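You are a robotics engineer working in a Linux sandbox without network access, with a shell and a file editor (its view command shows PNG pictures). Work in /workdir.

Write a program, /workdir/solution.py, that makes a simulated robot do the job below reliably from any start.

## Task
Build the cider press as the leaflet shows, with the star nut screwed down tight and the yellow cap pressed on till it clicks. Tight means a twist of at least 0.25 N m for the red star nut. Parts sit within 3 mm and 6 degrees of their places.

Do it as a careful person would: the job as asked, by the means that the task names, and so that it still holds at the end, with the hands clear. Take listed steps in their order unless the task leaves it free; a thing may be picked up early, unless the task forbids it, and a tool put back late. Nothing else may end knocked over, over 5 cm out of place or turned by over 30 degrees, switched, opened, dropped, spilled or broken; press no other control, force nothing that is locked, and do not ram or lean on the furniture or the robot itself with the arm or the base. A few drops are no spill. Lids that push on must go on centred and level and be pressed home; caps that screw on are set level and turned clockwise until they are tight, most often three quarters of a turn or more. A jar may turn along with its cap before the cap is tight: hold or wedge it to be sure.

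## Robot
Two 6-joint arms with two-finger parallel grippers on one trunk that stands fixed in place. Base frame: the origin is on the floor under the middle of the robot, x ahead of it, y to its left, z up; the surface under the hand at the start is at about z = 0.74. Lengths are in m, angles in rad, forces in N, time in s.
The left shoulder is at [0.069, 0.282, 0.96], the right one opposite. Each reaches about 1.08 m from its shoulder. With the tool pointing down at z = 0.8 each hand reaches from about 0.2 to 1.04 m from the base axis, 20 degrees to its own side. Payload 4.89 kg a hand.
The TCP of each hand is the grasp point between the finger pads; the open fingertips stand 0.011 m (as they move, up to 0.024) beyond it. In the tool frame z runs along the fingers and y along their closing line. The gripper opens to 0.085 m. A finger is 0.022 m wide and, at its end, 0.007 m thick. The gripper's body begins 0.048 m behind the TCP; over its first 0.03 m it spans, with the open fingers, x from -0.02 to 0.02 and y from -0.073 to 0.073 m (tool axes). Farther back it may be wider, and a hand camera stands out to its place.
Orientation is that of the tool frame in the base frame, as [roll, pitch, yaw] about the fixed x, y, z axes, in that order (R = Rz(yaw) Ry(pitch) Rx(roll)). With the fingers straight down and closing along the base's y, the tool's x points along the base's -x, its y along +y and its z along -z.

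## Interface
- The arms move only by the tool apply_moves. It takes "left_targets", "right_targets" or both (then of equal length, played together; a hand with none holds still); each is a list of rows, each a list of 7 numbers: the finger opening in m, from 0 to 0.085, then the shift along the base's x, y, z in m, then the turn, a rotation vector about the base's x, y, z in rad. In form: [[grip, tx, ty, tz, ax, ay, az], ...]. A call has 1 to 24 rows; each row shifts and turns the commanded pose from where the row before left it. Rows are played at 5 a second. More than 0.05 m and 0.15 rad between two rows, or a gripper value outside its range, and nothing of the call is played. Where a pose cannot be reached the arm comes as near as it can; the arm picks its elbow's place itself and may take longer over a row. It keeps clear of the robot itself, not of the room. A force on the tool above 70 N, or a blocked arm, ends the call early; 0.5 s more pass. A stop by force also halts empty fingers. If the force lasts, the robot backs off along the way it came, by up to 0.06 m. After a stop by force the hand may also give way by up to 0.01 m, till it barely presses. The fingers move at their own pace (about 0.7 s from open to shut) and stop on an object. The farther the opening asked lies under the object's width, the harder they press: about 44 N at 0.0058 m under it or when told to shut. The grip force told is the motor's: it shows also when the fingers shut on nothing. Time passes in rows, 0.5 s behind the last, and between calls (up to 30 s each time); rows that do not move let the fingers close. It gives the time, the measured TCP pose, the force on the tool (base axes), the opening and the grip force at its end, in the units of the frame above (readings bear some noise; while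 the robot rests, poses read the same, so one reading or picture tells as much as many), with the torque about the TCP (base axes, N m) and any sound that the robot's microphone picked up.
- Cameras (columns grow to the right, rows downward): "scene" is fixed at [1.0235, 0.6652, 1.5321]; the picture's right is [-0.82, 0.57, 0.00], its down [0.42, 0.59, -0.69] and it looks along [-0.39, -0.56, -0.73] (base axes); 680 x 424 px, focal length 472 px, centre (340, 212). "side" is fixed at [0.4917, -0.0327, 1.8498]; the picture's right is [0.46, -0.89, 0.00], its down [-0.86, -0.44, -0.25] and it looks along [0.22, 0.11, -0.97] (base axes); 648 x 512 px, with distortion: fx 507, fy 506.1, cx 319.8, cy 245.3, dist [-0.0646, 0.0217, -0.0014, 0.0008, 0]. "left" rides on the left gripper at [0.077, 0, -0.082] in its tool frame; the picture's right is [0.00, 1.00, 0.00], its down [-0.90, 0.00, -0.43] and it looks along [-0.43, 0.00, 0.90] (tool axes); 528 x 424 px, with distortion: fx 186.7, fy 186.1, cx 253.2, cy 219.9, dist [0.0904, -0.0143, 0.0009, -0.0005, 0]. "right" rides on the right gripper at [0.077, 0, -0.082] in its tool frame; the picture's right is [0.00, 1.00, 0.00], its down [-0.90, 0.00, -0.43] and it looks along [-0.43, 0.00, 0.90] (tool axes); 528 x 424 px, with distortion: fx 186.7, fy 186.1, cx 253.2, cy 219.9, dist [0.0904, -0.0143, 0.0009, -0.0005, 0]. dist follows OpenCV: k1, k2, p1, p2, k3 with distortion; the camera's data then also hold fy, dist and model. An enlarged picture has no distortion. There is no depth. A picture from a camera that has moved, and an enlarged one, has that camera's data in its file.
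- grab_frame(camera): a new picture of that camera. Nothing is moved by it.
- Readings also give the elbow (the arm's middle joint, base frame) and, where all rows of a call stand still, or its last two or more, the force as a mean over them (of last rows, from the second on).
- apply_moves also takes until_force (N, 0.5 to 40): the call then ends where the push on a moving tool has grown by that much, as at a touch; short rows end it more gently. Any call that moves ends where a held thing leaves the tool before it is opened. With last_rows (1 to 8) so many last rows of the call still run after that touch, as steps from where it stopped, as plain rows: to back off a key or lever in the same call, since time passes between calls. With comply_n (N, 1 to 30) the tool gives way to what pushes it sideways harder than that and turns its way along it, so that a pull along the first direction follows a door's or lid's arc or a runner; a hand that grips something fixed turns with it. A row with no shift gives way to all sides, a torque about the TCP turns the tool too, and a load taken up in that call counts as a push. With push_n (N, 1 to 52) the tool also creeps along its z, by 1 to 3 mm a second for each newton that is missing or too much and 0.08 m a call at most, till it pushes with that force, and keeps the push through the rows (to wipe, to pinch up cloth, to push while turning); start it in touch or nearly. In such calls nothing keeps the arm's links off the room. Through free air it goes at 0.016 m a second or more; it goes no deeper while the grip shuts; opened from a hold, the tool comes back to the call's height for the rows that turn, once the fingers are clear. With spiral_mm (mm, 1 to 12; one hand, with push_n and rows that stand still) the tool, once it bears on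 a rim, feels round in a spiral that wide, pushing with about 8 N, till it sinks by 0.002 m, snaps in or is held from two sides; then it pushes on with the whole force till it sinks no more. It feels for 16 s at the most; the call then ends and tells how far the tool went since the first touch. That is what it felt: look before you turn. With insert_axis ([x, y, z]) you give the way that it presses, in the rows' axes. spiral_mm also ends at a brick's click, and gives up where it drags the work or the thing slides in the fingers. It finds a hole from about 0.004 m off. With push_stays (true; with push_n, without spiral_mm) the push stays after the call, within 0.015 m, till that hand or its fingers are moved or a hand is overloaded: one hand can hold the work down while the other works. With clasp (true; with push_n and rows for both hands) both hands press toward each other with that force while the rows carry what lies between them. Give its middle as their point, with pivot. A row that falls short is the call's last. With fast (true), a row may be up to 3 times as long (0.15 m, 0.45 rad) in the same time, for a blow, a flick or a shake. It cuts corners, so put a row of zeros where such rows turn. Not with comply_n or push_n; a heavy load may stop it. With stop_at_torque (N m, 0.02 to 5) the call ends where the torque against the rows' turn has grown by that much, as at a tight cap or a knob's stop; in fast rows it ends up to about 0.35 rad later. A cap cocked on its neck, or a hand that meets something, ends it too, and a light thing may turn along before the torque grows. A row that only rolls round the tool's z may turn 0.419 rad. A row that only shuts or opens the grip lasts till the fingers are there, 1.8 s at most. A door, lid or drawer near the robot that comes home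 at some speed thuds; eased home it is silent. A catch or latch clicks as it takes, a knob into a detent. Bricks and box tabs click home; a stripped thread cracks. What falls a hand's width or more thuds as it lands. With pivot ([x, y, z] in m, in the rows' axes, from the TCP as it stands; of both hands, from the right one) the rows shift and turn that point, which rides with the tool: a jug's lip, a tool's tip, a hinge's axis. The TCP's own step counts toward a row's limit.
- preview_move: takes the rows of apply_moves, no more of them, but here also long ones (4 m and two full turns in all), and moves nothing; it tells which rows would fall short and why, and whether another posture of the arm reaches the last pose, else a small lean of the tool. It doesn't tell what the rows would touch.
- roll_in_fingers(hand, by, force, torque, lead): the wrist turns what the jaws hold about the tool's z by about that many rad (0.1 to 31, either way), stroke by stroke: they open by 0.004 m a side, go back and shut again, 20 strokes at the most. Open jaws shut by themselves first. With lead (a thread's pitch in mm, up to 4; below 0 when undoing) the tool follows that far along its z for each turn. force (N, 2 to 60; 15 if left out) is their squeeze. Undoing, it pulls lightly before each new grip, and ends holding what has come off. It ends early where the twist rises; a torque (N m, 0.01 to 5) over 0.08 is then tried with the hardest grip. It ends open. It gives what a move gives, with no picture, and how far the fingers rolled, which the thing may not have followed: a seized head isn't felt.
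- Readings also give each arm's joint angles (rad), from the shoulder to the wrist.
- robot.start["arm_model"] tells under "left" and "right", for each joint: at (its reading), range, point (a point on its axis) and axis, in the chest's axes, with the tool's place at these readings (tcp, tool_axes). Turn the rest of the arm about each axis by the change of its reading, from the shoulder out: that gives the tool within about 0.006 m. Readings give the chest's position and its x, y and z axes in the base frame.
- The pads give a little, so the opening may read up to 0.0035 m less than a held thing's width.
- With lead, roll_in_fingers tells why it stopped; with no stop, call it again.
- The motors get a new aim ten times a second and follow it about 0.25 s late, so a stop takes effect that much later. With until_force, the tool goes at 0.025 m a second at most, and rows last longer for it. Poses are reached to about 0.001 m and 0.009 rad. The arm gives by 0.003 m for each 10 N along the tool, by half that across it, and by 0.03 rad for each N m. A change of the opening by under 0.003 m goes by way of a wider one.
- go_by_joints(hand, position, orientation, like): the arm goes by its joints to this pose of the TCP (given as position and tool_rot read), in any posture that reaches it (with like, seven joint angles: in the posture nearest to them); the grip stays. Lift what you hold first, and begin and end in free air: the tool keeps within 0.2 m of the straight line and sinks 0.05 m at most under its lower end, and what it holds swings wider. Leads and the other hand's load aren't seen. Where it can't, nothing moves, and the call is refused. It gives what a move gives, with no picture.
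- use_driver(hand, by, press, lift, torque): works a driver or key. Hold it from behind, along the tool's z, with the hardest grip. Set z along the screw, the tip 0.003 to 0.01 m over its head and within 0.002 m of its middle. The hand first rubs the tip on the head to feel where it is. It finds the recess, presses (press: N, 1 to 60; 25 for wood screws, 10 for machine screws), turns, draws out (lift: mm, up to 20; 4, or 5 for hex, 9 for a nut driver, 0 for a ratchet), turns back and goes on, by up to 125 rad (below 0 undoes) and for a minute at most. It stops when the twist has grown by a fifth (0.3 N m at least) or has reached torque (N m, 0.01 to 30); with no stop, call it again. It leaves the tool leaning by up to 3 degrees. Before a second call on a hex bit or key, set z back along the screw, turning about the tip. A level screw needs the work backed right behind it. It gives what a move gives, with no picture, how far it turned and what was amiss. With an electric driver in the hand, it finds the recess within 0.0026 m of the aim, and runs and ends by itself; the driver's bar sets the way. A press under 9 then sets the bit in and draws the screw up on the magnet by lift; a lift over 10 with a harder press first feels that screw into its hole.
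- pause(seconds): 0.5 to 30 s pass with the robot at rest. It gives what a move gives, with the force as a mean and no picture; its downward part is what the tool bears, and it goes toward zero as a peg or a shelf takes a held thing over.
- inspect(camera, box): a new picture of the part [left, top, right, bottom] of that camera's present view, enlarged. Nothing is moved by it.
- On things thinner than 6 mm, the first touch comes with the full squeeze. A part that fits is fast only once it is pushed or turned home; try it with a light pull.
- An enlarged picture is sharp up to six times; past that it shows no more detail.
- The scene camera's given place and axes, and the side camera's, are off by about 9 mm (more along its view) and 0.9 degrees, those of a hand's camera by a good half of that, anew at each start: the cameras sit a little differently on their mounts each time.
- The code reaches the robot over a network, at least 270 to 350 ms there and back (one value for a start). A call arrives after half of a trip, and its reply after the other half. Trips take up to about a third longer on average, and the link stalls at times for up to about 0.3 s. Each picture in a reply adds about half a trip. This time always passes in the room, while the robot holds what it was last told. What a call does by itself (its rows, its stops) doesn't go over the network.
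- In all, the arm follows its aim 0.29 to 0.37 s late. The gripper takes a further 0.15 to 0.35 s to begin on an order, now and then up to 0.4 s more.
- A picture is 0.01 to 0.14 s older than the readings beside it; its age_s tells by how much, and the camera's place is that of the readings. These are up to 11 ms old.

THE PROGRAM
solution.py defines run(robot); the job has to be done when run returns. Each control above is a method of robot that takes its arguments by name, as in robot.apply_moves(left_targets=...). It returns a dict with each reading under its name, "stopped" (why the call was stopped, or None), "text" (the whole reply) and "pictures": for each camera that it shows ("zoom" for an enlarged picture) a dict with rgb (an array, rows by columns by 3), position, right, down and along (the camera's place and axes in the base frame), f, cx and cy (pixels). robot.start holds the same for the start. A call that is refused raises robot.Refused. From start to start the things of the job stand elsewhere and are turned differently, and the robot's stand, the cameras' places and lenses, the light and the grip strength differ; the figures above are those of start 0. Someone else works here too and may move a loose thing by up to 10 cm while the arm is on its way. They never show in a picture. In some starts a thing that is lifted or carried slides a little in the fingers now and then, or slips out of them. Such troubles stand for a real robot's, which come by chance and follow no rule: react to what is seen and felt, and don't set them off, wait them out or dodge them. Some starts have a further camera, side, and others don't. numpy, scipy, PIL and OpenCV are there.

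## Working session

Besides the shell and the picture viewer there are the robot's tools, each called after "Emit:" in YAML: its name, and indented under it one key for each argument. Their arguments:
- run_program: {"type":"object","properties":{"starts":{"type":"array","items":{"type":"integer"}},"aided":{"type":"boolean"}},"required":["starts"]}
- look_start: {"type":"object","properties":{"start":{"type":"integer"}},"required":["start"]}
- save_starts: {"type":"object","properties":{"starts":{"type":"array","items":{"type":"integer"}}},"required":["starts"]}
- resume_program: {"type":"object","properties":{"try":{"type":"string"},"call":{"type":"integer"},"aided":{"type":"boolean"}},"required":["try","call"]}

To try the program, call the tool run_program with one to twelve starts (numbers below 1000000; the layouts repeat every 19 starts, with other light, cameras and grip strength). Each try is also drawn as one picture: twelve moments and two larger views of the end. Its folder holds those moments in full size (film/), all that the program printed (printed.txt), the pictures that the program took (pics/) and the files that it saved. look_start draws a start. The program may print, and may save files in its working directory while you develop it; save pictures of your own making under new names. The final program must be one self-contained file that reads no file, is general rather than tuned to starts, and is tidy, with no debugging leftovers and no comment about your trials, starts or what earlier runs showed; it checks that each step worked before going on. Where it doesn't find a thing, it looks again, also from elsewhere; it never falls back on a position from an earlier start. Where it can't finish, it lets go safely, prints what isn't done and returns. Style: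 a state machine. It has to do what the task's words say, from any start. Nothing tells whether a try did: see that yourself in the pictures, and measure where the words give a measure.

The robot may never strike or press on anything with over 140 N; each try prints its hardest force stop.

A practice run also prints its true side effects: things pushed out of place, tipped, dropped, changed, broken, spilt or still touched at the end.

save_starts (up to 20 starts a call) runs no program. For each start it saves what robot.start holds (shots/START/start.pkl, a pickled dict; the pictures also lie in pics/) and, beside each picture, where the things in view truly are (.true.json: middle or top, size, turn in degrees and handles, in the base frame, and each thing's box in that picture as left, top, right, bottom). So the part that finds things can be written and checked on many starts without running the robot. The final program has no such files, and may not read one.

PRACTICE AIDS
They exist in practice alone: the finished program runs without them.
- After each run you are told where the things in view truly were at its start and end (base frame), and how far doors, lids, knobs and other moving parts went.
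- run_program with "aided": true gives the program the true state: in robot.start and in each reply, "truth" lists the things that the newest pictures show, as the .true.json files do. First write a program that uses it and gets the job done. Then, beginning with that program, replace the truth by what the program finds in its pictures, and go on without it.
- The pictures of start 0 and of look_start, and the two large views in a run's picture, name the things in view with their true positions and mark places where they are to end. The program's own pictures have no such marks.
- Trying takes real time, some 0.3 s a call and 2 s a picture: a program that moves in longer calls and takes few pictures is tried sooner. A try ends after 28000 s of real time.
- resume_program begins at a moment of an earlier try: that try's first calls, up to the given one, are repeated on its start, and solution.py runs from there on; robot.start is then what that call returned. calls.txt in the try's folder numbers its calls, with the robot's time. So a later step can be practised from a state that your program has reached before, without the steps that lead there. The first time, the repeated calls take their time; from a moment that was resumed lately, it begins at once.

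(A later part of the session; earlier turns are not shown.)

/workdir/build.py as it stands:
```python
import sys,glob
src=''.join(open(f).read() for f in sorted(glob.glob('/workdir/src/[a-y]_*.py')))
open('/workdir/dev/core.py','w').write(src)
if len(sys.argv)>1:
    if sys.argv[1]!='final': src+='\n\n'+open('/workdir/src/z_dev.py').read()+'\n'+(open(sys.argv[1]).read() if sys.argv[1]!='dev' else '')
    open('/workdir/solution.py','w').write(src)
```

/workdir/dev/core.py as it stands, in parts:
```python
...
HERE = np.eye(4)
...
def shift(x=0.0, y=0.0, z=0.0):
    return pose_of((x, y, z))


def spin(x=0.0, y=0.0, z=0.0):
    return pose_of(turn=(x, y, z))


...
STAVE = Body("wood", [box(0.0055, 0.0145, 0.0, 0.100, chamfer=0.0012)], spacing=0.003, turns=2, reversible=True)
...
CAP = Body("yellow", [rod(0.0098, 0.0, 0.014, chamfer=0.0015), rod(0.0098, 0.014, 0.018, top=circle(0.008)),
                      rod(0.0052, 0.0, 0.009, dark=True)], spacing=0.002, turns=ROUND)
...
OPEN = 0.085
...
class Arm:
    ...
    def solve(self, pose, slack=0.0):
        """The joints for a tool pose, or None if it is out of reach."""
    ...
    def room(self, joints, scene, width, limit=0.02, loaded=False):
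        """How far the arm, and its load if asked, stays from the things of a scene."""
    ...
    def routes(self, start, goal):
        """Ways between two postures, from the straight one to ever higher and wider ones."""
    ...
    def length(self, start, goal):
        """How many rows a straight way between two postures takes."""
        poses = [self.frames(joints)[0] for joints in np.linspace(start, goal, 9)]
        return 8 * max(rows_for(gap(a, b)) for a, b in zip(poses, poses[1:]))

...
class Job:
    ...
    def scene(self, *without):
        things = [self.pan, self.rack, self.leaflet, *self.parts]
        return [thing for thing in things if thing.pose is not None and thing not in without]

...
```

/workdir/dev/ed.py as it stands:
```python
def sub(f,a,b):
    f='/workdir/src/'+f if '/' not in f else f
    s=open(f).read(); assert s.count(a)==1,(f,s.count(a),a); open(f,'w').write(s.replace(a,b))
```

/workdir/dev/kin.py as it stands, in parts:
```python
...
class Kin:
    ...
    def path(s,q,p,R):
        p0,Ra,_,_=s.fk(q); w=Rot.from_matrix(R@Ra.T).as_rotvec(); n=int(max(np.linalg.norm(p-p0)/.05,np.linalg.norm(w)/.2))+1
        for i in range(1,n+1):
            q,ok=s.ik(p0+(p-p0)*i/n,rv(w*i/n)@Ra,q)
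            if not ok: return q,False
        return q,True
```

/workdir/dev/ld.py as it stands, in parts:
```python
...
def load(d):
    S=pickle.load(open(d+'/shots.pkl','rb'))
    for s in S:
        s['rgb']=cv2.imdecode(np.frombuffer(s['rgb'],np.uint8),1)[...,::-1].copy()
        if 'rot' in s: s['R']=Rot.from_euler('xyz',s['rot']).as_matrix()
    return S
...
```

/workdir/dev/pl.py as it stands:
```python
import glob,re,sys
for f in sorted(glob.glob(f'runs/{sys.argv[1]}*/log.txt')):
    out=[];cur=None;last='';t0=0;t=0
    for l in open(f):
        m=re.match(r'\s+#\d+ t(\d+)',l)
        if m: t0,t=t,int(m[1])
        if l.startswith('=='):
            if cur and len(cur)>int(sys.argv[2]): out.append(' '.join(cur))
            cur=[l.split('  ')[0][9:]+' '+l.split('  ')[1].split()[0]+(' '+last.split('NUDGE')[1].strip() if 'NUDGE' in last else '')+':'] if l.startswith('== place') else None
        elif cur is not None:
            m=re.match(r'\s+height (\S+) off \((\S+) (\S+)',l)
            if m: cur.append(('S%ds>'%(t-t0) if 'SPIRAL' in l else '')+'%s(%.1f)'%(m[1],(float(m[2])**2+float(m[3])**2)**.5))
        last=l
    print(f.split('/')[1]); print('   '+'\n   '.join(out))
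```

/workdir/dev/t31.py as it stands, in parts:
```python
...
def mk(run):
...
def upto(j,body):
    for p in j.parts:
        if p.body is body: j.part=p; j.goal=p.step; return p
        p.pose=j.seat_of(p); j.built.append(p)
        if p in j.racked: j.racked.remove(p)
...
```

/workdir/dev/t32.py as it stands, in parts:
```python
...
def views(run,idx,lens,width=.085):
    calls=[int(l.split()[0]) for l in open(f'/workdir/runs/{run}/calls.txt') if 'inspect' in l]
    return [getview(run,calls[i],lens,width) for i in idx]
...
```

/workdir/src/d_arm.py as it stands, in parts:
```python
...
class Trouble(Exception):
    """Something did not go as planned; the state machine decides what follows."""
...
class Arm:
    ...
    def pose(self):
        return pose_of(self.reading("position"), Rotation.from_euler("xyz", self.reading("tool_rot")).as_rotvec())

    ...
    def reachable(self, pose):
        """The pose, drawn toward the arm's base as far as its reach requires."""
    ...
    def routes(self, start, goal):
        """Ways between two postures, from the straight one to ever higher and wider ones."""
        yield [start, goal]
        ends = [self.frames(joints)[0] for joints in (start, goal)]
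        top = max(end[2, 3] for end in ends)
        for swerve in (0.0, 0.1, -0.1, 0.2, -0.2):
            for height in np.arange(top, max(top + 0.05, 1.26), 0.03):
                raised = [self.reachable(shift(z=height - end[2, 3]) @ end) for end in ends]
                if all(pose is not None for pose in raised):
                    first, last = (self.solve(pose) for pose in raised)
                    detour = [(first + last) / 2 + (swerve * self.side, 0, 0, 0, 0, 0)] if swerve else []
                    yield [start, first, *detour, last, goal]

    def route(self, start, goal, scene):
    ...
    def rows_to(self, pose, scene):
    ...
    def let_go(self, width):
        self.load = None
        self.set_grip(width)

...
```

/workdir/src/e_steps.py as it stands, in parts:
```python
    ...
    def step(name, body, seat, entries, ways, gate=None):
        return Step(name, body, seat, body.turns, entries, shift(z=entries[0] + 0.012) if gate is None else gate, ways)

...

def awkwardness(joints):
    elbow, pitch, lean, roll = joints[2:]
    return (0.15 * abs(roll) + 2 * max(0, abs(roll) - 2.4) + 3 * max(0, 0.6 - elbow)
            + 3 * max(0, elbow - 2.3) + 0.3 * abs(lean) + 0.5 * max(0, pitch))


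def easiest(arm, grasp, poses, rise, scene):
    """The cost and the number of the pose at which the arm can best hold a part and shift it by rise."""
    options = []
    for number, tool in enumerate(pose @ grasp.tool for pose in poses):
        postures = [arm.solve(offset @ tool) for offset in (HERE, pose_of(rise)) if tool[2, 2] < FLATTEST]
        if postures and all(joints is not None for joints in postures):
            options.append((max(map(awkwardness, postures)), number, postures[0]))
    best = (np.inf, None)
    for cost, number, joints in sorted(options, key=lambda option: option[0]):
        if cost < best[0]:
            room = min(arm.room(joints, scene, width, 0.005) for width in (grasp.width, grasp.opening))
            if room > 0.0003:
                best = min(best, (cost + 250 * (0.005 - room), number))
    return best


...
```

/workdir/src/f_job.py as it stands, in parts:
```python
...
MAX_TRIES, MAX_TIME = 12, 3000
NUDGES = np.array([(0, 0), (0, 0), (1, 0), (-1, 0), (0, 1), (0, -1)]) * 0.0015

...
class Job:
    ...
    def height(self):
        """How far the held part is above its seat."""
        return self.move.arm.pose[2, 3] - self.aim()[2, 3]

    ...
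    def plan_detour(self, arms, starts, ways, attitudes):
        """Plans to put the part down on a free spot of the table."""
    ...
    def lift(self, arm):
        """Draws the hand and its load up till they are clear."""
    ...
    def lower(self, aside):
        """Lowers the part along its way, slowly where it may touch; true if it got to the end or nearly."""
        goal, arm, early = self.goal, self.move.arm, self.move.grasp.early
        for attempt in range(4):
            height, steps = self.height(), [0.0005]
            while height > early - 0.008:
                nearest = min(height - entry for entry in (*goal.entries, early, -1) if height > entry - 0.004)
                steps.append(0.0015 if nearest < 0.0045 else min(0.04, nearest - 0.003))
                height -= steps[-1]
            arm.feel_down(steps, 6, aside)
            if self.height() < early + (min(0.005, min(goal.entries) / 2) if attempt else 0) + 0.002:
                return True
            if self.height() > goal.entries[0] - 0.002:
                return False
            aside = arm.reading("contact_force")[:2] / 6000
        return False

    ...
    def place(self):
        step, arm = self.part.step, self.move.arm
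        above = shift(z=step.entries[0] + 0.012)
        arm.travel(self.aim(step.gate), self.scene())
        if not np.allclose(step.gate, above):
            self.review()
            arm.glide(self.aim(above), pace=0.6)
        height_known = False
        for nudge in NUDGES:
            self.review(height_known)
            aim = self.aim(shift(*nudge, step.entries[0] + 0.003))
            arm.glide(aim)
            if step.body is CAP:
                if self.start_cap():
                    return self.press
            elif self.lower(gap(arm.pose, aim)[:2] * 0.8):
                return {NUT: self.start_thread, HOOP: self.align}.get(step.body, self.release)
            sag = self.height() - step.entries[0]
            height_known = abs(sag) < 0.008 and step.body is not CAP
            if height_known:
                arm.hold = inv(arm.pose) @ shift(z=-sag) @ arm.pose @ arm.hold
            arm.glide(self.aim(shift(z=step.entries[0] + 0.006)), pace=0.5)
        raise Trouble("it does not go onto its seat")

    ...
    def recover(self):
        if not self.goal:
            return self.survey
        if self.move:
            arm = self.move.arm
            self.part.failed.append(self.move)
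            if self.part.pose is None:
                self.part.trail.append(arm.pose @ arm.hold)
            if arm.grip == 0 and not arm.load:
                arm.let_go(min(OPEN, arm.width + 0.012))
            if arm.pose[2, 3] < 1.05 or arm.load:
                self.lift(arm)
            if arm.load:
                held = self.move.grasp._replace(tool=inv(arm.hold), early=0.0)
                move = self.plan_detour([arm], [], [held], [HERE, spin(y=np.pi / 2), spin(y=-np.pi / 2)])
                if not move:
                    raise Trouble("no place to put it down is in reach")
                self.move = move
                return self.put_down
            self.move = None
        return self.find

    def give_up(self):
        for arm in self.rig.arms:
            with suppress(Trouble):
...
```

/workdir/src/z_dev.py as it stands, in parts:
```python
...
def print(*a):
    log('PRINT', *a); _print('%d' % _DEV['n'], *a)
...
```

```bash
cd /workdir; cat > /tmp/e.py <<'EOF'
import sys; sys.path.insert(0,'dev')
from ed import sub
sub('f_job.py', """            if self.height() > goal.entries[0] - 0.002:
                return False""", """            if self.height() > goal.entries[0] - (0.002 if attempt else CHAMFER):
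                return False""")
sub('f_job.py', """            height_known = abs(sag) < 0.008 and step.body is not CAP
""", """            height_known = abs(sag) < 0.008 and step.body is not CAP and not CHAMFER < -sag < 0.003
""")
sub('f_job.py', """NUDGES = np.array(""", """# A part that stops further than this below the rim of its seat has met a chamfer.
CHAMFER = 0.0007
NUDGES = np.array(""")
sub('e_steps.py', """def awkwardness(joints):
    elbow, pitch, lean, roll = joints[2:]
    return (0.15 * abs(roll) + 2 * max(0, abs(roll) - 2.4) + 3 * max(0, 0.6 - elbow)
            + 3 * max(0, elbow - 2.3) + 0.3 * abs(lean) + 0.5 * max(0, pitch))
""", """def awkwardness(arm, joints):
    swing, _, elbow, pitch, lean, roll = joints
    return (0.15 * abs(roll) + 2 * max(0, abs(roll) - 2.4) + 3 * max(0, 0.6 - elbow) + 3 * max(0, elbow - 2.3)
            + 0.3 * abs(lean) + 0.5 * max(0, pitch) + 6 * max(0, -arm.side * swing - 0.9))
""")
sub('e_steps.py', """options.append((max(map(awkwardness, postures)), number, postures[0]))""",
 """options.append((max(awkwardness(arm, joints) for joints in postures), number, postures[0]))""")
EOF
python3 /tmp/e.py; python3 build.py dev; cat dev/t37.py; timeout 500 python3 dev/t37.py 2>&1 | tail -40
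```

```text
from t31 import *
rng=np.random.default_rng(0)
for name,xy in [('NUT',(.335,-.41))]*3+[('NUT',(.30,-.44)),('CAP',(.30,.42)),('STRAINER',(.30,-.42)),('BLOCK',(.32,-.42)),('THRUST',(.30,-.42)),('PLATE',(.34,-.42)),('HOOP',(.36,-.42)),('FOOT',(.35,.42))]:
    j=mk('023_start2009'); body=getattr(core,name); p=upto(j,body); p.pose=shift(*xy,TABLE)@spin(z=rng.uniform(0,7)); t0=time.process_time()
    m=j.plan_pick()
    if not m: print(name,xy,'NONE'); continue
    tool=p.pose@m.grasp.tool
    try: m.arm.grip=m.grasp.opening; r=len(m.arm.rows_to(withdrawn(tool,.045),j.scene()))
    except Trouble as e: r=e
    print(name,xy,j.goal.name,m.arm.name,'w%.0f'%(m.grasp.width*1e3),m.arm.solve(tool),r,'%.1fs'%(time.process_time()-t0))
NUT (0.335, -0.41) detour right w10 [-0.39  0.23  2.39  0.42 -0.06  0.13] 14 2.4s
NUT (0.335, -0.41) detour right w10 [-0.17  0.31  2.3   0.5  -0.25  0.42] 13 1.9s
NUT (0.335, -0.41) detour right w10 [-0.22  0.24  2.39  0.37 -0.2   0.47] 13 2.0s
NUT (0.3, -0.44) detour right w10 [-0.38  0.18  2.48  0.37 -0.19  0.46] 14 2.2s
CAP (0.3, 0.42) yellow cap left w20 [ 0.56  0.01  2.69  0.26  0.03 -0.1 ] 10 0.2s
STRAINER (0.3, -0.42) strainer right w12 [-0.46  0.12  2.48  0.51 -0.11  0.19] 14 1.7s
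BLOCK (0.32, -0.42) pressure block right w36 [-0.06  0.21  2.61  0.22 -0.48  1.11] 13 0.3s
THRUST (0.3, -0.42) thrust ring right w34 [-0.56  0.03  2.69  0.26 -0.02  0.08] 15 0.8s
PLATE (0.34, -0.42) pressing plate right w34 [-0.46  0.07  2.34  0.52 -0.04  0.07] 13 0.4s
HOOP (0.36, -0.42) top hoop right w18 [-0.29  0.26  2.48 -0.    0.    0.56] 12 0.2s
FOOT (0.35, 0.42) foot ring left w22 [ 0.3   0.35  2.24  0.63 -0.04  0.06] 9 1.8s
```

Emit:
run_program:
  starts: [3011,4018,3010]

```text
start 3011: the program ran to its end; ended at 154 s after 61 calls; force stops 0; side effects: none; picture: runs/028_start3011/film.png
truly, at the start (base frame, m): cider press pan middle [0.698, 0.05, 0.848], turned 94.0 degrees; slotted foot ring middle [0.434, 0.053, 0.748], turned -7.0 degrees; oak stave middle [0.578, 0.371, 0.796], turned -95.0 degrees; oak stave middle [0.574, 0.328, 0.796], turned -95.0 degrees; oak stave middle [0.571, 0.284, 0.796], turned -95.0 degrees; oak stave middle [0.567, 0.24, 0.796], turned -95.0 degrees; oak stave middle [0.563, 0.196, 0.796], turned -95.0 degrees; oak stave middle [0.632, 0.367, 0.796], turned -95.0 degrees; oak stave middle [0.628, 0.323, 0.796], turned -95.0 degrees; oak stave middle [0.624, 0.279, 0.796], turned -95.0 degrees; oak stave middle [0.621, 0.235, 0.796], turned -95.0 degrees; oak stave middle [0.617, 0.191, 0.796], turned -95.0 degrees; top hoop middle [0.603, -0.165, 0.748], turned -11.0 degrees; pressing plate middle [0.634, -0.443, 0.785], turned -119.0 degrees; pressure block middle [0.408, -0.223, 0.751], turned 71.0 degrees; thrust ring middle [0.335, -0.094, 0.745], turned -6.0 degrees
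truly, at the end (base frame, m): cider press pan middle [0.698, 0.05, 0.848], turned 94.0 degrees; slotted foot ring middle [0.687, 0.049, 0.793], turned -14.0 degrees; oak stave middle [0.578, 0.371, 0.796], turned -95.0 degrees; oak stave middle [0.574, 0.328, 0.796], turned -95.0 degrees; oak stave middle [0.571, 0.284, 0.796], turned -95.0 degrees; oak stave middle [0.567, 0.24, 0.796], turned -95.0 degrees; oak stave middle [0.563, 0.196, 0.796], turned -95.0 degrees; oak stave middle [0.632, 0.367, 0.796], turned -95.0 degrees; oak stave middle [0.628, 0.323, 0.796], turned -95.0 degrees; oak stave middle [0.624, 0.279, 0.796], turned -95.0 degrees; oak stave middle [0.621, 0.235, 0.796], turned -95.0 degrees; oak stave middle [0.617, 0.191, 0.796], turned -95.0 degrees; top hoop middle [0.603, -0.165, 0.748], turned -11.0 degrees; pressing plate middle [0.634, -0.443, 0.785], turned -119.0 degrees; pressure block middle [0.408, -0.223, 0.751], turned 71.0 degrees; thrust ring middle [0.335, -0.094, 0.745], turned -6.0 degrees
61 stave: the right arm finds no clear way
61 stave: the right arm finds no clear way
61 stave: the right arm finds no clear way
61 stave: the right arm finds no clear way
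61 stave: the right arm finds no clear way
61 stave: the right arm finds no clear way
61 stave: the right arm finds no clear way
61 stave: the right arm finds no clear way
61 stave: the right arm finds no clear way
61 stave: the right arm finds no clear way
61 stave: the right arm finds no clear way
61 stave: the right arm finds no clear way
61 Not done: stave, stave, stave, stave, stave, stave, stave, stave, stave, stave, top hoop, pressing plate, pressure block, thrust ring, star nut, yellow cap
end t153 calls 61

start 4018: the program ran to its end; ended at 1056 s after 444 calls; force stops 0; side effects: none; picture: runs/028_start4018/film.png
truly, at the start (base frame, m): cider press pan middle [0.698, 0.05, 0.848], turned 94.0 degrees; slotted foot ring middle [0.434, 0.053, 0.748], turned -7.0 degrees; oak stave middle [0.578, 0.371, 0.796], turned -95.0 degrees; oak stave middle [0.574, 0.328, 0.796], turned -95.0 degrees; oak stave middle [0.571, 0.284, 0.796], turned -95.0 degrees; oak stave middle [0.567, 0.24, 0.796], turned -95.0 degrees; oak stave middle [0.563, 0.196, 0.796], turned -95.0 degrees; oak stave middle [0.632, 0.367, 0.796], turned -95.0 degrees; oak stave middle [0.628, 0.323, 0.796], turned -95.0 degrees; oak stave middle [0.624, 0.279, 0.796], turned -95.0 degrees; oak stave middle [0.621, 0.235, 0.796], turned -95.0 degrees; oak stave middle [0.617, 0.191, 0.796], turned -95.0 degrees; top hoop middle [0.603, -0.165, 0.748], turned -11.0 degrees; pressing plate middle [0.634, -0.443, 0.785], turned -119.0 degrees; pressure block middle [0.408, -0.223, 0.751], turned 71.0 degrees; thrust ring middle [0.335, -0.094, 0.745], turned -6.0 degrees
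truly, at the end (base frame, m): cider press pan middle [0.698, 0.05, 0.848], turned 94.0 degrees; slotted foot ring middle [0.686, 0.049, 0.793], turned -13.0 degrees; oak stave middle [0.746, 0.034, 0.835], turned 167.0 degrees; oak stave middle [0.726, 0.002, 0.835], turned -50.0 degrees; oak stave middle [0.743, 0.072, 0.835], turned -157.0 degrees; oak stave middle [0.691, -0.013, 0.835], turned -85.0 degrees; oak stave middle [0.718, 0.101, 0.835], turned -122.0 degrees; oak stave middle [0.654, -0.004, 0.835], turned -121.0 degrees; oak stave middle [0.681, 0.11, 0.835], turned -86.0 degrees; oak stave middle [0.63, 0.025, 0.835], turned -157.0 degrees; oak stave middle [0.646, 0.095, 0.835], turned -50.0 degrees; oak stave middle [0.627, 0.062, 0.835], turned -13.0 degrees; top hoop middle [0.686, 0.048, 0.88], turned 95.0 degrees; pressing plate middle [0.686, 0.049, 0.845], turned -65.0 degrees; pressure block middle [0.686, 0.049, 0.901], turned 94.0 degrees; thrust ring middle [0.686, 0.049, 0.917], turned 8.0 degrees
34 strainer: it is not where it was
251 top hoop: the right hand lost what it held
end t1056 calls 444

start 3010: the program ran to its end; ended at 954 s after 407 calls; force stops 0; side effects: none; picture: runs/028_start3010/film.png
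truly, at the start (base frame, m): cider press pan middle [0.746, 0.086, 0.848], turned 80.0 degrees; slotted foot ring middle [0.629, 0.365, 0.748], turned -128.0 degrees; oak stave middle [0.802, 0.429, 0.796], turned -97.0 degrees; oak stave middle [0.797, 0.386, 0.796], turned -97.0 degrees; oak stave middle [0.791, 0.342, 0.796], turned -97.0 degrees; oak stave middle [0.785, 0.298, 0.796], turned -97.0 degrees; oak stave middle [0.78, 0.255, 0.796], turned -97.0 degrees; oak stave middle [0.856, 0.422, 0.796], turned -97.0 degrees; oak stave middle [0.85, 0.379, 0.796], turned -97.0 degrees; oak stave middle [0.844, 0.335, 0.796], turned -97.0 degrees; oak stave middle [0.839, 0.291, 0.796], turned -97.0 degrees; oak stave middle [0.833, 0.248, 0.796], turned -97.0 degrees; top hoop middle [0.78, -0.145, 0.748], turned -20.0 degrees; pressing plate middle [0.74, -0.341, 0.785], turned 178.0 degrees; pressure block middle [0.594, -0.094, 0.751], turned -56.0 degrees; thrust ring middle [0.587, -0.231, 0.745], turned -161.0 degrees
truly, at the end (base frame, m): cider press pan middle [0.746, 0.086, 0.848], turned 80.0 degrees; slotted foot ring middle [0.734, 0.088, 0.793], turned -134.0 degrees; oak stave middle [0.725, 0.027, 0.835], turned -98.0 degrees; oak stave middle [0.777, 0.131, 0.835], turned -134.0 degrees; oak stave middle [0.795, 0.098, 0.835], turned -171.0 degrees; oak stave middle [0.789, 0.061, 0.835], turned -26.0 degrees; oak stave middle [0.763, 0.033, 0.835], turned -62.0 degrees; oak stave middle [0.679, 0.115, 0.835], turned -27.0 degrees; oak stave middle [0.674, 0.077, 0.835], turned -170.0 degrees; oak stave middle [0.692, 0.043, 0.835], turned -134.0 degrees; oak stave middle [0.743, 0.149, 0.835], turned -98.0 degrees; oak stave middle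 [0.705, 0.142, 0.835], turned -62.0 degrees; top hoop middle [0.735, 0.087, 0.88], turned -101.0 degrees; pressing plate middle [0.733, 0.088, 0.845], turned -161.0 degrees; pressure block middle [0.733, 0.087, 0.901], turned 80.0 degrees; thrust ring middle [0.734, 0.088, 0.917], turned -141.0 degrees
end t954 calls 407
```

```bash
cd /workdir; grep -n "" runs/028_start3011/log.txt | sed -n '/== pick foot/,$p' | cut -c1-260 | head -60; ls -la --time-style=full-iso runs/028_start*/printed.txt runs/025_start*/printed.txt; cat dev/t31.py; nproc; uptime
```

```text
57:== pick foot ring  #45 t118 cpu26
58:  plan foot ring 
59:      right tilt 36 w22 early 3.5
60:  #46 t125 apply r n13 g32 sum(-229.0 79.9 97.4 | 13.3 -18.8 7.8)  -> [560.2 135.5 970. ] y-137.5 w31.6 gf0 F[-0.2  0.7  0.2] T[0.02 0.03 0.01] 
61:  #47 t128 apply r n12 g32 sum(-179.0 -47.6 -155.2 | 9.2 -7.9 4.5)  -> [380.2  89.2 814.6] y-133.2 w31.6 gf0 F[-0.4 -1.2 -0.3] T[ 0.02 -0.02 -0.02] 
62:  #48 fit FOOT s0.81 n310 [434.2 52.9 740.6 y137.8 l0.0] d(2.1 -0.8 0.6 | -0.0 -0.0 1.1) 
63:  #49 t130 apply r n1 g32 sum(3.2 -1.5 -17.0 | 0.2 0.1 1.1)  -> [384.3  88.3 796.7] y-132.6 w31.6 gf0 F[-0.2 -0.4 -0.4] T[ 0.01 -0.01  0.03] 
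64:  #50 t132 apply r n1 g32 sum(0.0 -0.0 -27.0 | 0.0 0.0 0.0) {'until_force': 8} -> [384.5  88.3 769.7] y-132.6 w31.6 gf0 F[-1.  -0.5  0.3] T[-0.01 -0.01  0.04] 
65:  #51 t134 apply r n1 g0 sum(0.0 0.0 0.0 | 0.0 0.0 0.0)  -> [384.4  88.2 769.7] y-132.7 w22.0 gf29 F[-0.4 -0.5  1.9] T[0.17 0.06 0.01] 
66:  #52 t136 apply r n4 g0 sum(0.0 0.0 30.0 | 0.0 -0.0 0.0)  -> [384.4  88.1 799.6] y-132.6 w22.0 gf29 F[ 0.   0.8 -2.3] T[ 0.06  0.11 -0.03] 
67:== place foot ring  #52 t136 cpu28
68:  #53 t141 apply r n19 g0 sum(256.9 1.8 198.6 | -0.1 -0.2 -7.1)  -> [642.6  89.7 998.4] y-139.4 w22.0 gf29 F[-0.2  0.4 -1.9] T[ 0.11  0.11 -0.03] 
69:  #54 fit FOOT s0.85 p0.85 n184 [688.0 47.5 970.1 y130.4 l0.6] d(0.1 -0.3 -0.1 | 0.3 0.0 -0.0) 
70:  #54 fit PAN+1 s0.77 n507 [686.5 48.0 740.5 y94.6 l0.1] d(0.2 -0.1 -0.6 | -0.1 -0.0 0.1) 
71:  #55 t144 apply r n9 g0 sum(-1.4 0.3 -166.0 | 0.4 0.4 0.2)  -> [640.   91.6 832.6] y-139.8 w22.0 gf29 F[-0.1  0.2 -1.4] T[0.04 0.11 0.05] 
72:  #56 fit FOOT s0.75 p0.77 n177 [685.2 49.9 803.6 y130.5 l0.2] d(0.1 0.1 -0.0 | 0.0 -0.1 -0.0) 
73:  #56 fit PAN+1 s0.46 n197 [686.2 48.1 740.6 y94.5 l0.1] d(-0.3 0.1 0.1 | -0.0 -0.0 -0.1) 
74:  #57 t147 apply r n2 g0 sum(1.1 -1.4 -9.2 | -0.3 0.1 -0.0)  -> [641.3  90.4 823.2] y-139.7 w22.0 gf28 F[ 0.2 -0.8 -2.3] T[0.08 0.13 0.02] 
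75:  #58 t150 apply r n9 g0 sum(-0.2 -0.2 -51.0 | 0.0 0.0 0.0) {'until_force': 6} -> [641.3  89.7 816.9] y-139.7 w22.0 gf29 F[-0.4  0.1 -1.3] T[0.08 0.09 0.01] row 9 : FORCE 
76:     height 2.5 off (0.1 -0.5 2.4 | -0.1 0.2 0.0)
77:== release foot ring  #58 t150 cpu28
78:  #59 t151 apply r n1 g32 sum(0.0 0.0 0.0 | 0.0 0.0 0.0)  -> [641.  89. 817.] y-139.7 w32.5 gf0 F[ 0.9 -0.1 -0.2] T[ 0.01 -0.01  0.02] 
79:  #60 t153 apply r n5 g32 sum(0.0 0.0 50.0 | -0.0 0.0 -0.0)  -> [641.8  88.6 867.7] y-139.7 w32.5 gf0 F[ 0.3  0.5 -0.7] T[-0.02 -0.02  0.  ] 
80:== check foot ring  #60 t153 cpu28
81:  #61 fit PAN+1 s0.52 n508 [686.4 48.2 741.1 y94.5 l0.1] d(0.1 0.1 0.5 | -0.0 -0.1 0.1) 
82:  #61 fit FOOT s0.66 n296 [686.9 48.0 786.0 y94.5 l0.3] d(0.6 -0.2 0.4 | -0.1 -0.2 0.1) 
83:     misplacement foot ring [0.62 0.27 0.16]
84:== audit stave  #61 t153 cpu29
85:== pick stave  #61 t153 cpu29
86:  plan stave 
87:      left tilt 30 w11 early 0.0
88:PRINT stave: the right arm finds no clear way
89:== recover stave  #61 t153 cpu30
90:== find stave  #61 t153 cpu30
91:PRINT stave: the right arm finds no clear way
92:== recover stave  #61 t153 cpu31
93:== find stave  #61 t153 cpu31
94:PRINT stave: the right arm finds no clear way
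95:== recover stave  #61 t153 cpu32
96:== find stave  #61 t153 cpu32
97:PRINT stave: the right arm finds no clear way
98:== recover stave  #61 t153 cpu33
99:== find stave  #61 t153 cpu33
100:PRINT stave: the right arm finds no clear way
101:== recover stave  #61 t153 cpu34
102:== find stave  #61 t153 cpu34
103:PRINT stave: the right arm finds no clear way
104:== recover stave  #61 t153 cpu35
105:== find stave  #61 t153 cpu35
106:PRINT stave: the right arm finds no clear way
107:== recover stave  #61 t153 cpu36
108:== find stave  #61 t153 cpu36
109:PRINT stave: the right arm finds no clear way
110:== recover stave  #61 t153 cpu38
111:== find stave  #61 t153 cpu38
112:PRINT stave: the right arm finds no clear way
113:== recover stave  #61 t153 cpu39
114:== find stave  #61 t153 cpu39
115:PRINT stave: the right arm finds no clear way
116:== recover stave  #61 t153 cpu40
-rw-r--r-- 1 agent agent 130 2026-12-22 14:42:02.618636084 +0000 runs/025_start3002/printed.txt
-rw-r--r-- 1 agent agent  37 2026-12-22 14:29:59.690668550 +0000 runs/025_start3004/printed.txt
-rw-r--r-- 1 agent agent 126 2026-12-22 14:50:42.598612732 +0000 runs/025_start3008/printed.txt
-rw-r--r-- 1 agent agent 157 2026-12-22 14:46:08.206625055 +0000 runs/025_start3010/printed.txt
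-rw-r--r-- 1 agent agent 610 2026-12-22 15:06:20.183870811 +0000 runs/025_start3011/printed.txt
-rw-r--r-- 1 agent agent 121 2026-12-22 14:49:30.622615965 +0000 runs/025_start3012/printed.txt
-rw-r--r-- 1 agent agent  86 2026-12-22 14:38:13.462646375 +0000 runs/025_start3015/printed.txt
-rw-r--r-- 1 agent agent  77 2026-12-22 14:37:23.118648636 +0000 runs/025_start3017/printed.txt
-rw-r--r-- 1 agent agent   0 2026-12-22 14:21:40.676956777 +0000 runs/025_start3018/printed.txt
-rw-r--r-- 1 agent agent  39 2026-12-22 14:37:04.618649467 +0000 runs/025_start3019/printed.txt
-rw-r--r-- 1 agent agent  19 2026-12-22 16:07:55.550404672 +0000 runs/028_start3010/printed.txt
-rw-r--r-- 1 agent agent 693 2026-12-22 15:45:14.590465791 +0000 runs/028_start3011/printed.txt
-rw-r--r-- 1 agent agent 103 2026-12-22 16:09:30.190400422 +0000 runs/028_start4018/printed.txt
from core import *
import core,pickle,time,sys,glob,re
np.set_printoptions(precision=2,suppress=True,linewidth=170)
class R:
    start=pickle.load(open('/workdir/shots/0/start.pkl','rb'))
def mk(run):
    L=open(f'/workdir/runs/{run}/log.txt').read()
    items=eval([l for l in L.split('\n') if l.startswith("[('PAN'")][-1])
    j=Job(R)
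    def P(t):
        v=re.findall(r'-?[0-9.]+',t); return shift(*[float(x)/1e3 for x in v[:3]])@spin(z=float(v[3])*DEG)
    things=[t for t in (j.pan,j.rack,j.leaflet,*j.parts) if t.body is not STAVE]
    for t,(n,p) in zip(things,items): t.pose=p and P(p)
    j.racked=[p for p in j.parts if p.body is STAVE]
    for s,sl in zip(j.racked,RACK_SLOTS): s.pose=j.rack.pose@sl
    places=[t.pose[:2,3] for t in things if t is not j.leaflet]
    j.spots=places+[s for a,b in itertools.combinations(places,2) for s in np.linspace(a,b,5)[1:-1]]
    return j
def upto(j,body):
    for p in j.parts:
        if p.body is body: j.part=p; j.goal=p.step; return p
        p.pose=j.seat_of(p); j.built.append(p)
        if p in j.racked: j.racked.remove(p)
def lay(body,lean,yaw,xy,roll=0):
    r=spin(z=yaw)@spin(y=-lean*DEG)@spin(z=roll)
    return tidied(body,shift(*xy,TABLE-carry(r,body.hull)[:,2].min())@pose_of(-carry(r,body.middle)*(1,1,0))@r)
if __name__=='__main__':
    rng=np.random.default_rng(int(sys.argv[1]))
    runs=['019_start2','018_start15','018_start17','020_start8','020_start8','020_start10','017_start3','017_start5','017_start6','017_start16','015_start7','015_start14']
    for spec in sys.argv[3:]:
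        name,lean,*roll=spec.split(':')
        for k in range(int(sys.argv[2])):
            j=mk(rng.choice(runs)); body=getattr(core,name); p=upto(j,body)
            while True:
                a,b=j.pan.pose[:2,3],p.pose[:2,3]
                pose=lay(body,float(lean),rng.uniform(0,7),a+(b-a)*rng.uniform()+rng.normal(size=2)*.04,float(roll[0])*DEG if roll else 0)
                c=clearance(body,pose,j.scene(p),.06)
                if c>0.002 and pose[0,3]>.3 and norm(carry(pose,body.middle)[:2]-a)>.105: break
            p.pose=pose; out=[]; t0=time.process_time()
            for it in range(4):
                m=j.plan_pick()
                if not m:
                    try: m=j.plan_drag(); out.append('drag')
                    except Trouble: out.append('NONE'); break
                    p.pose=j.seat(); continue
                if not j.on_detour(): out.append('SEAT'); break
                end=j.seat()@m.seated
                out.append('%s h%.0f %s w%.0f %.0f>%.0f t%.0f/%.0f'%(np.round(end[:2,3],2),np.arctan2(end[1,2],end[0,2])/DEG,m.arm.name[0],m.grasp.width*1e3,lean_of(p.pose)/DEG,lean_of(end)/DEG,180-lean_of(p.pose@m.grasp.tool)/DEG,180-lean_of(end@m.grasp.tool)/DEG))
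                l=lean_of(end)/DEG
                if l<45 or (l>135 and len(body.flips)>1): end=levelled(end,TABLE)
                elif name in('STRAINER','PLATE'): end=lay(body,float(lean) if float(lean)<150 else 113,np.arctan2(-end[1,2],-end[0,2]),end[:2,3])
                p.pose=tidied(body,end)
            print(spec,'room %.0f'%(c*1e3),np.round(pose[:2,3],2),out,'cpu %.0f'%(time.process_time()-t0),flush=True)
2
 16:10:48 up  3:59,  0 users,  load average: 0.10, 0.07, 0.10
```

```bash
cd /workdir; cat > dev/t39.py <<'EOF'
from t31 import *
j=mk('028_start3011'); p=upto(j,STAVE)
V=pickle.load(open('/workdir/runs/028_start3011/views.pkl','rb'))
m,tool,w=V[61]
arm=j.rig.arms[1]
j.rig.now['right_position']=tool[:3,3]; j.rig.now['right_tool_rot']=Rotation.from_matrix(tool[:3,:3]).as_euler('xyz'); j.rig.now['right_width']=w; arm.grip=0.032
s=arm.solve(arm.pose,slack=.5); g=arm.solve(arm.rest,slack=.1)
print(s,g,arm.solve(arm.pose))
sc=j.scene()
print('room',arm.room(s,sc,w))
for z in np.arange(0,.25,.02):
    q=arm.solve(shift(z=z)@arm.pose,.5); print('%.2f'%z,q,'%.4f'%arm.room(q,sc,w))
for corners in list(arm.routes(s,g))[:8]:
    samples=np.vstack([np.linspace(a,b,int(2.5*arm.length(a,b))+2)[1:] for a,b in zip(corners,corners[1:])])[:-1]
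    r=np.array([arm.room(q,sc,w) for q in samples]); print(len(corners),r[:20]*1e3)
EOF
cd dev; python3 t39.py
```

```text
[ 0.51  0.68  1.71 -0.61  0.12  0.16] [-0.97 -0.2   1.71 -0.    0.    0.47] [ 0.51  0.68  1.71 -0.61  0.12  0.16]
room 0.004396583861581149
0.00 [ 0.51  0.68  1.71 -0.61  0.12  0.16] 0.0044
0.02 [ 0.51  0.64  1.7  -0.61  0.12  0.16] 0.0043
0.04 [ 0.51  0.61  1.69 -0.61  0.12  0.16] 0.0057
0.06 [ 0.51  0.58  1.68 -0.61  0.12  0.16] 0.0066
0.08 [ 0.51  0.55  1.66 -0.61  0.12  0.16] 0.0123
0.10 [ 0.51  0.52  1.65 -0.61  0.12  0.16] 0.0200
0.12 [ 0.51  0.5   1.63 -0.61  0.12  0.16] 0.0200
0.14 [ 0.51  0.47  1.61 -0.61  0.12  0.16] 0.0200
0.16 [ 0.51  0.45  1.58 -0.61  0.12  0.16] 0.0200
0.18 [ 0.51  0.43  1.56 -0.61  0.12  0.16] 0.0200
0.20 [ 0.51  0.41  1.53 -0.61  0.12  0.16] 0.0200
0.22 [ 0.51  0.4   1.5  -0.61  0.12  0.16] 0.0200
0.24 [ 0.51  0.38  1.47 -0.61  0.12  0.16] 0.0200
2 [-0.16 -5.66  2.5  -1.57 -5.81  7.97 12.56 20.   20.   20.   20.   20.   20.   20.   20.   20.   20.   20.   20.   20.  ]
4 [ 2.22 -0.05 -0.29  0.99  4.24  8.91 18.9  20.   20.   20.   20.   20.   20.   20.   20.   20.   20.   20.   20.   20.  ]
4 [ 2.05 -0.56 -1.42 -0.19  3.46  7.99 15.22 20.   20.   20.   20.   20.   20.   20.   20.   20.   20.   20.   20.   20.  ]
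4 [ 1.83 -1.15 -2.64 -1.36  2.    5.91 12.46 20.   20.   20.   20.   20.   20.   20.   20.   20.   20.   20.   20.   20.  ]
4 [ 1.49 -1.75 -3.17 -2.54  0.53  3.88 11.23 20.   20.   20.   20.   20.   20.   20.   20.   20.   20.   20.   20.   20.  ]
5 [ 2.22 -0.05 -0.29  0.99  4.24  8.91 18.9  20.   20.   20.   20.   20.   20.   20.   20.   20.   20.   20.   20.   20.  ]
5 [ 2.05 -0.56 -1.42 -0.19  3.46  7.99 15.22 20.   20.   20.   20.   20.   20.   20.   20.   20.   20.   20.   20.   20.  ]
5 [ 1.83 -1.15 -2.64 -1.36  2.    5.91 12.46 20.   20.   20.   20.   20.   20.   20.   20.   20.   20.   20.   20.   20.  ]
```

```bash
cd /workdir; cat > /tmp/e.py <<'EOF'
import sys; sys.path.insert(0,'dev')
from ed import sub
sub('d_arm.py', """                raised = [self.reachable(shift(z=height - end[2, 3]) @ end) for end in ends]
                if all(pose is not None for pose in raised):
                    first, last = (self.solve(pose) for pose in raised)
                    detour = [(first + last) / 2 + (swerve * self.side, 0, 0, 0, 0, 0)] if swerve else []
                    yield [start, first, *detour, last, goal]
""", """                raised = [self.reachable(shift(z=(height - end[2, 3]) * part) @ end)
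                          for end in ends for part in (0.5, 1)]
                if all(pose is not None for pose in raised):
                    rising, first, sinking, last = (self.solve(pose) for pose in raised)
                    detour = [(first + last) / 2 + (swerve * self.side, 0, 0, 0, 0, 0)] if swerve else []
                    yield [start, first, *detour, last, goal]
                    yield [start, rising, first, *detour, last, sinking, goal]
""")
sub('f_job.py', """                arm.let_go(min(OPEN, arm.width + 0.012))
            if arm.pose[2, 3] < 1.05 or arm.load:
                self.lift(arm)
            if arm.load:
                held = self.move.grasp._replace(tool=inv(arm.hold), early=0.0)
                move = self.plan_detour([arm], [], [held], [HERE, spin(y=np.pi / 2), spin(y=-np.pi / 2)])
                if not move:
                    raise Trouble("no place to put it down is in reach")
                self.move = move
                return self.put_down
            self.move = None
        return self.find
""", """                arm.let_go(min(OPEN, arm.width + 0.012))
            if arm.load:
                self.lift(arm)
                held = self.move.grasp._replace(tool=inv(arm.hold), early=0.0)
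                move = self.plan_detour([arm], [], [held], [HERE, spin(y=np.pi / 2), spin(y=-np.pi / 2)])
                if not move:
                    raise Trouble("no place to put it down is in reach")
                self.move = move
                return self.put_down
            self.move = None
        for arm in self.rig.arms:
            if arm.pose[2, 3] < 1.05:
                self.lift(arm)
        return self.find
""")
EOF
python3 /tmp/e.py; python3 build.py; cd dev; cat >> t39.py <<'EOF'
t0=time.process_time(); print(len(arm.rows_to(arm.rest,sc)),time.process_time()-t0)
EOF
python3 t39.py | tail -9; cd ..; sed -n '/== audit star nut/,/== screw/p' runs/028_start4018/log.txt | grep -v "fit \(HOOP\|BLOCK\)" | cut -c1-220 | head -70; ls -la --time-style=full-iso runs/025_start3018 runs/025_start3008 | head -30
```

```text
2 [-0.16 -5.66  2.5  -1.57 -5.81  7.97 12.56 20.   20.   20.   20.   20.   20.   20.   20.   20.   20.   20.   20.   20.  ]
4 [ 2.22 -0.05 -0.29  0.99  4.24  8.91 18.9  20.   20.   20.   20.   20.   20.   20.   20.   20.   20.   20.   20.   20.  ]
6 [ 3.49  2.05  3.52  5.34 10.87 17.89 20.   20.   20.   20.   20.   20.   20.   20.   20.   20.   20.   20.   20.   20.  ]
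4 [ 2.05 -0.56 -1.42 -0.19  3.46  7.99 15.22 20.   20.   20.   20.   20.   20.   20.   20.   20.   20.   20.   20.   20.  ]
6 [ 3.43  2.07  3.06  5.05 10.11 16.55 20.   20.   20.   20.   20.   20.   20.   20.   20.   20.   20.   20.   20.   20.  ]
4 [ 1.83 -1.15 -2.64 -1.36  2.    5.91 12.46 20.   20.   20.   20.   20.   20.   20.   20.   20.   20.   20.   20.   20.  ]
6 [ 3.37  1.89  2.71  4.61  9.38 15.02 20.   20.   20.   20.   20.   20.   20.   20.   20.   20.   20.   20.   20.   20.  ]
4 [ 1.49 -1.75 -3.17 -2.54  0.53  3.88 11.23 20.   20.   20.   20.   20.   20.   20.   20.   20.   20.   20.   20.   20.  ]
37 0.8644673600000004
== audit star nut  #332 t775 cpu90
  #333 t781 apply l n19 g85 sum(53.2 28.2 54.3 | -20.3 3.8 -118.4)  -> [ 738.8   77.5 1041.4] y34.3 w85.2 gf0 F[-0.2  0.3  0.6] T[-0.02 -0.02  0.01] 
  #335 t785 apply l n15 g85 sum(-63.8 16.5 0.3 | -1.1 -3.2 83.0)  -> [ 675.6   94.  1041.5] y117.5 w85.2 gf0 F[ 0.1  0.5 -0.4] T[-0.05 -0.01 -0.01] 
  #337 t790 apply l n15 g85 sum(-23.2 -63.5 0.2 | 4.4 -1.4 85.7)  -> [ 652.1   30.7 1042.6] y-156.9 w85.2 gf0 F[0.9 0.7 0.1] T[-0.01 -0.02  0.  ] 
  #339 t794 apply l n15 g85 sum(59.7 -28.1 -0.9 | 1.4 3.1 83.2)  -> [ 711.4    2.9 1041.1] y-73.6 w85.2 gf0 F[0.1 0.1 0.8] T[-0.02  0.03  0.  ] 
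  #334 fit PAN+6 s0.63 n4167 [686.8 48.8 740.1 y93.9 l0.4] d(0.1 -0.0 0.2 | -0.0 -0.0 -0.0) 
  #334 fit STRAINER s0.74 n113 [790.4 55.9 775.4 y93.0 l0.6] d(-0.1 -0.1 -0.4 | 0.0 0.0 -1.0) 
     misplacement strainer [0.19 0.32 0.3 ]
     misplacement top hoop [1.57 1.88 1.18]
     misplacement pressure block [0.18 0.38 0.22]
== pick star nut  #340 t794 cpu102
  plan star nut none
  plan detour 
      right tilt -24 w10 early 0.0
  #341 t812 apply l n13 g85 sum(-36.5 464.4 112.7 | -13.9 7.9 -37.2)  -> [ 674.4  467.2 1154. ] y-112.4 w85.2 gf0 F[ 0.6  0.  -0.1] T[0.04 0.01 0.02] 
  #342 t815 apply l n13 g85 sum(-274.9 212.7 6.2 | -6.2 -5.3 -38.9)  -> [ 400.2  679.3 1159.9] y-151.6 w85.2 gf0 F[ 1.3 -0.5 -0.6] T[-0.02  0.05 -0.01] 
  #343 t819 apply r n14 g24 sum(-31.3 257.5 -341.5 | 10.3 21.3 5.9)  -> [ 368.1 -424.2  819. ] y156.4 w24.4 gf0 F[-0.1 -0.1 -1. ] T[-0.01 -0.02 -0.02] 
  #344 fit NUT s0.75 n216 [336.4 -409.4 739.3 y66.8 l0.0] d(0.6 -0.5 -0.7 | 0.0 0.0 0.3) 
  #345 t821 apply r n1 g24 sum(1.8 0.5 -19.3 | 0.0 0.3 0.5)  -> [ 370.  -423.4  799.6] y156.7 w24.4 gf0 F[0.5 0.4 0. ] T[-0.03  0.01  0.01] 
  #346 t823 apply r n1 g24 sum(0.0 0.0 -27.0 | 0.0 0.0 0.0) {'until_force': 8} -> [ 370.1 -423.3  772.3] y156.7 w24.4 gf0 F[ 0.4 -0.3  0.3] T[ 0.   -0.02  0.01] 
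  #347 t825 apply r n1 g0 sum(0.0 0.0 0.0 | 0.0 0.0 0.0)  -> [ 370.1 -423.3  772.4] y156.7 w9.5 gf32 F[-0.4  0.3  0.3] T[0.06 0.03 0.03] 
  #348 t827 apply r n4 g0 sum(0.0 0.0 30.0 | -0.0 -0.0 -0.0)  -> [ 369.6 -423.1  801.7] y156.7 w9.5 gf32 F[ 0.3 -1.1 -1.5] T[-0.03 -0.07  0.01] 
== put_down star nut  #348 t827 cpu104
  #349 t831 apply r n15 g0 sum(145.0 370.9 -3.6 | 0.2 0.1 53.2)  -> [515.8 -51.9 799.7] y-149.7 w9.5 gf32 F[-0.1 -0.4 -2.4] T[ 0.02 -0.04  0.  ] 
  #350 fit NUT s0.76 p0.68 n186 [484.3 -69.9 766.8 y120.1 l0.5] d(-0.2 -0.1 -0.2 | -0.1 0.1 -0.0) 
  #351 t832 apply r n2 g0 sum(-1.4 -0.3 -18.8 | -0.4 -0.3 -0.1)  -> [514.6 -52.8 779.6] y-150.1 w9.5 gf32 F[-0.6  0.9 -2.3] T[ 0.06 -0.07  0.01] 
  #352 t834 apply r n12 g0 sum(0.0 0.0 -24.0 | 0.0 0.0 0.0) {'until_force': 4} -> [514.7 -52.3 772.5] y-150.0 w9.5 gf32 F[-0.1 -0.1  1.2] T[ 0.   -0.04  0.03] row 6 : FORCE 
     height -0.4 off (0.3 -0.4 -0.2 | -0.3 0.1 0.1)
  #353 t836 apply r n1 g24 sum(0.0 0.0 0.0 | 0.0 0.0 0.0)  -> [514.7 -52.3 772.5] y-150.1 w24.7 gf0 F[ 0.2 -0.4 -0.4] T[-0.02  0.   -0.04] 
  #354 t838 apply r n5 g24 sum(-0.1 0.2 50.0 | -0.0 0.0 0.0)  -> [514.  -52.2 822.9] y-150.1 w24.7 gf0 F[-0.5 -0.6  0. ] T[0.01 0.01 0.02] 
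== pick star nut  #354 t838 cpu104
  plan star nut 
      right tilt 0 w76 early 10.0
  #355 t840 apply r n7 g85 sum(-30.7 -18.6 -15.9 | 12.5 -21.1 0.1)  -> [483.5 -71.7 806.3] y-149.9 w85.1 gf0 F[ 0.4  0.6 -0.5] T[-0.01  0.01  0.  ] 
  #356 fit NUT s0.74 n257 [483.2 -70.8 740.5 y30.0 l0.0] d(-0.1 0.0 0.5 | -0.0 -0.0 -0.1) 
  #357 t842 apply r n1 g85 sum(-0.3 0.9 -16.8 | 0.1 0.3 -0.1)  -> [483.2 -69.8 789.9] y-149.9 w85.1 gf0 F[-0.1 -0.7  0.1] T[-0.04 -0.02 -0.01] 
  #358 t844 apply r n1 g85 sum(0.0 -0.0 -27.0 | 0.0 0.0 0.0) {'until_force': 8} -> [482.9 -70.3 762.6] y-149.9 w85.1 gf0 F[-0.2  0.2 -0.6] T[-0.02  0.02  0.03] 
  #359 t846 apply r n1 g0 sum(0.0 0.0 0.0 | 0.0 0.0 0.0)  -> [483.  -70.3 762.7] y-149.9 w76.1 gf32 F[ 0.4  0.5 -0.7] T[-0.03 -0.01  0.01] 
  #360 t848 apply r n4 g0 sum(0.0 0.0 30.0 | -0.0 0.0 -0.0)  -> [482.9 -70.3 792.5] y-149.9 w76.1 gf32 F[ 0.3  0.2 -1.4] T[-0.02 -0.01 -0.01] 
== place star nut  #360 t848 cpu105
  #361 t852 apply r n16 g0 sum(202.7 120.2 197.9 | -0.4 -0.4 -26.2)  -> [685.1  50.3 990.4] y-176.2 w76.1 gf32 F[-1.  -0.5 -1. ] T[ 0.02 -0.02 -0.02] 
  #362 fit NUT s0.57 p0.45 n238 [684.8 50.0 968.4 y3.9 l0.1] d(0.3 -0.2 -0.2 | -0.2 0.0 -0.1) 
  #362 fit NUT s0.56 p0.47 n238 [684.4 50.0 968.9 y3.8 l0.1] d(0.7 -0.2 -0.7 | -0.2 0.1 -0.0) 
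  #362 fit NUT s0.57 p0.45 n238 [684.8 50.0 968.4 y3.9 l0.1] d(0.3 -0.2 -0.2 | -0.2 0.1 -0.1) 
  #362 fit NUT s0.56 p0.46 n238 [683.6 50.0 969.5 y3.8 l0.6] d(1.3 -0.2 -1.4 | -0.2 0.6 0.0) 
  #362 fit PAN+6 s0.78 n599 [686.7 48.6 740.7 y94.3 l0.4] d(-0.2 -0.1 0.6 | 0.0 0.1 0.4) 
  #363 t855 apply r n2 g0 sum(0.9 -0.4 -8.7 | -0.1 -0.3 0.4)  -> [686.3  49.7 982.3] y-175.7 w76.1 gf32 F[-0.1  0.  -2.1] T[ 0.01  0.   -0.01] 
  #364 t858 apply r n16 g0 sum(-0.3 0.2 -73.6 | 0.0 0.0 0.0) {'until_force': 6} -> [686.8  49.1 954.7] y-175.7 w76.1 gf32 F[ 2.5 -4.2 -2.5] T[ 0.6   0.12 -0.05] row 12 : FORCE 
     height 10.0 off (0.7 -0.7 10.0 | -0.1 -0.2 0.1)
== start_thread star nut  #364 t858 cpu106
  #365 t862 apply r n14 g0 sum(0.0 0.0 0.0 | 0.0 0.0 -103.2) {'push_n': 5, 'stop_at_torque': 0.3} -> [686.3  48.6 954.2] y81.2 w76.1 gf32 F[-0.8 -6.6  1.7] T[0.05 0.03 0.04] 
== screw star nut  #365 t862 cpu106
runs/025_start3008:
total 1876
drwxr-xr-x  4 agent agent    4096 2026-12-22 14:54:17.038603102 +0000 .
drwxr-xr-x 73 agent agent    4096 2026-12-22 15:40:53.378477522 +0000 ..
-rw-r--r--  1 agent agent    9855 1970-01-01 00:00:00.000000000 +0000 calls.txt
drwxr-xr-x  2 agent agent    4096 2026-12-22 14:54:16.986603104 +0000 film
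-rw-r--r--  1 agent agent 1777799 1970-01-01 00:00:00.000000000 +0000 film.png
drwxr-xr-x  2 agent agent   12288 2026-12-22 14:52:42.803062482 +0000 pics
-rw-r--r--  1 agent agent     126 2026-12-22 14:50:42.598612732 +0000 printed.txt
-rw-r--r--  1 agent agent   96845 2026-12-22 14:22:37.575708967 +0000 solution.py

runs/025_start3018:
total 1792
drwxr-xr-x  4 agent agent    4096 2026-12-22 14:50:23.546613588 +0000 .
drwxr-xr-x 73 agent agent    4096 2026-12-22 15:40:53.378477522 +0000 ..
-rw-r--r--  1 agent agent    8545 1970-01-01 00:00:00.000000000 +0000 calls.txt
drwxr-xr-x  2 agent agent    4096 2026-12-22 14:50:23.494613590 +0000 film
-rw-r--r--  1 agent agent 1699637 1970-01-01 00:00:00.000000000 +0000 film.png
drwxr-xr-x  2 agent agent   12288 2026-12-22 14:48:46.101326688 +0000 pics
-rw-r--r--  1 agent agent       0 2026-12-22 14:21:40.676956777 +0000 printed.txt
-rw-r--r--  1 agent agent   96845 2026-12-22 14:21:40.341156984 +0000 solution.py
```

```bash
cd /workdir; python3 dev/pl.py 028 2 | cut -c1-200 | head -40; grep -c "" runs/028_start*/log.txt; grep "^== " runs/028_start4018/log.txt | tail -1
```

```text
028_start3010
   stave #113: 16.2(2.6) 15.4(1.0) 15.7(2.0) 14.6(0.9) 14.2(1.1) 0.4(1.3)
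   stave #206: 15.7(0.5) 15.9(1.4) 1.6(0.2)
028_start3011
   
028_start4018
   
runs/028_start3010/log.txt:748
runs/028_start3011/log.txt:124
runs/028_start4018/log.txt:783
== finish yellow cap  #443 t1050 cpu109
```

```bash
cd /workdir; python3 build.py final; awk 'length>120' solution.py | wc -l; python3 -m pyflakes solution.py 2>&1 | head; python3 -c "import solution"; cp solution.py dev/final_029.py; cp -r src dev/src_029
```

```text
0
python3.13: No module named pyflakes
```

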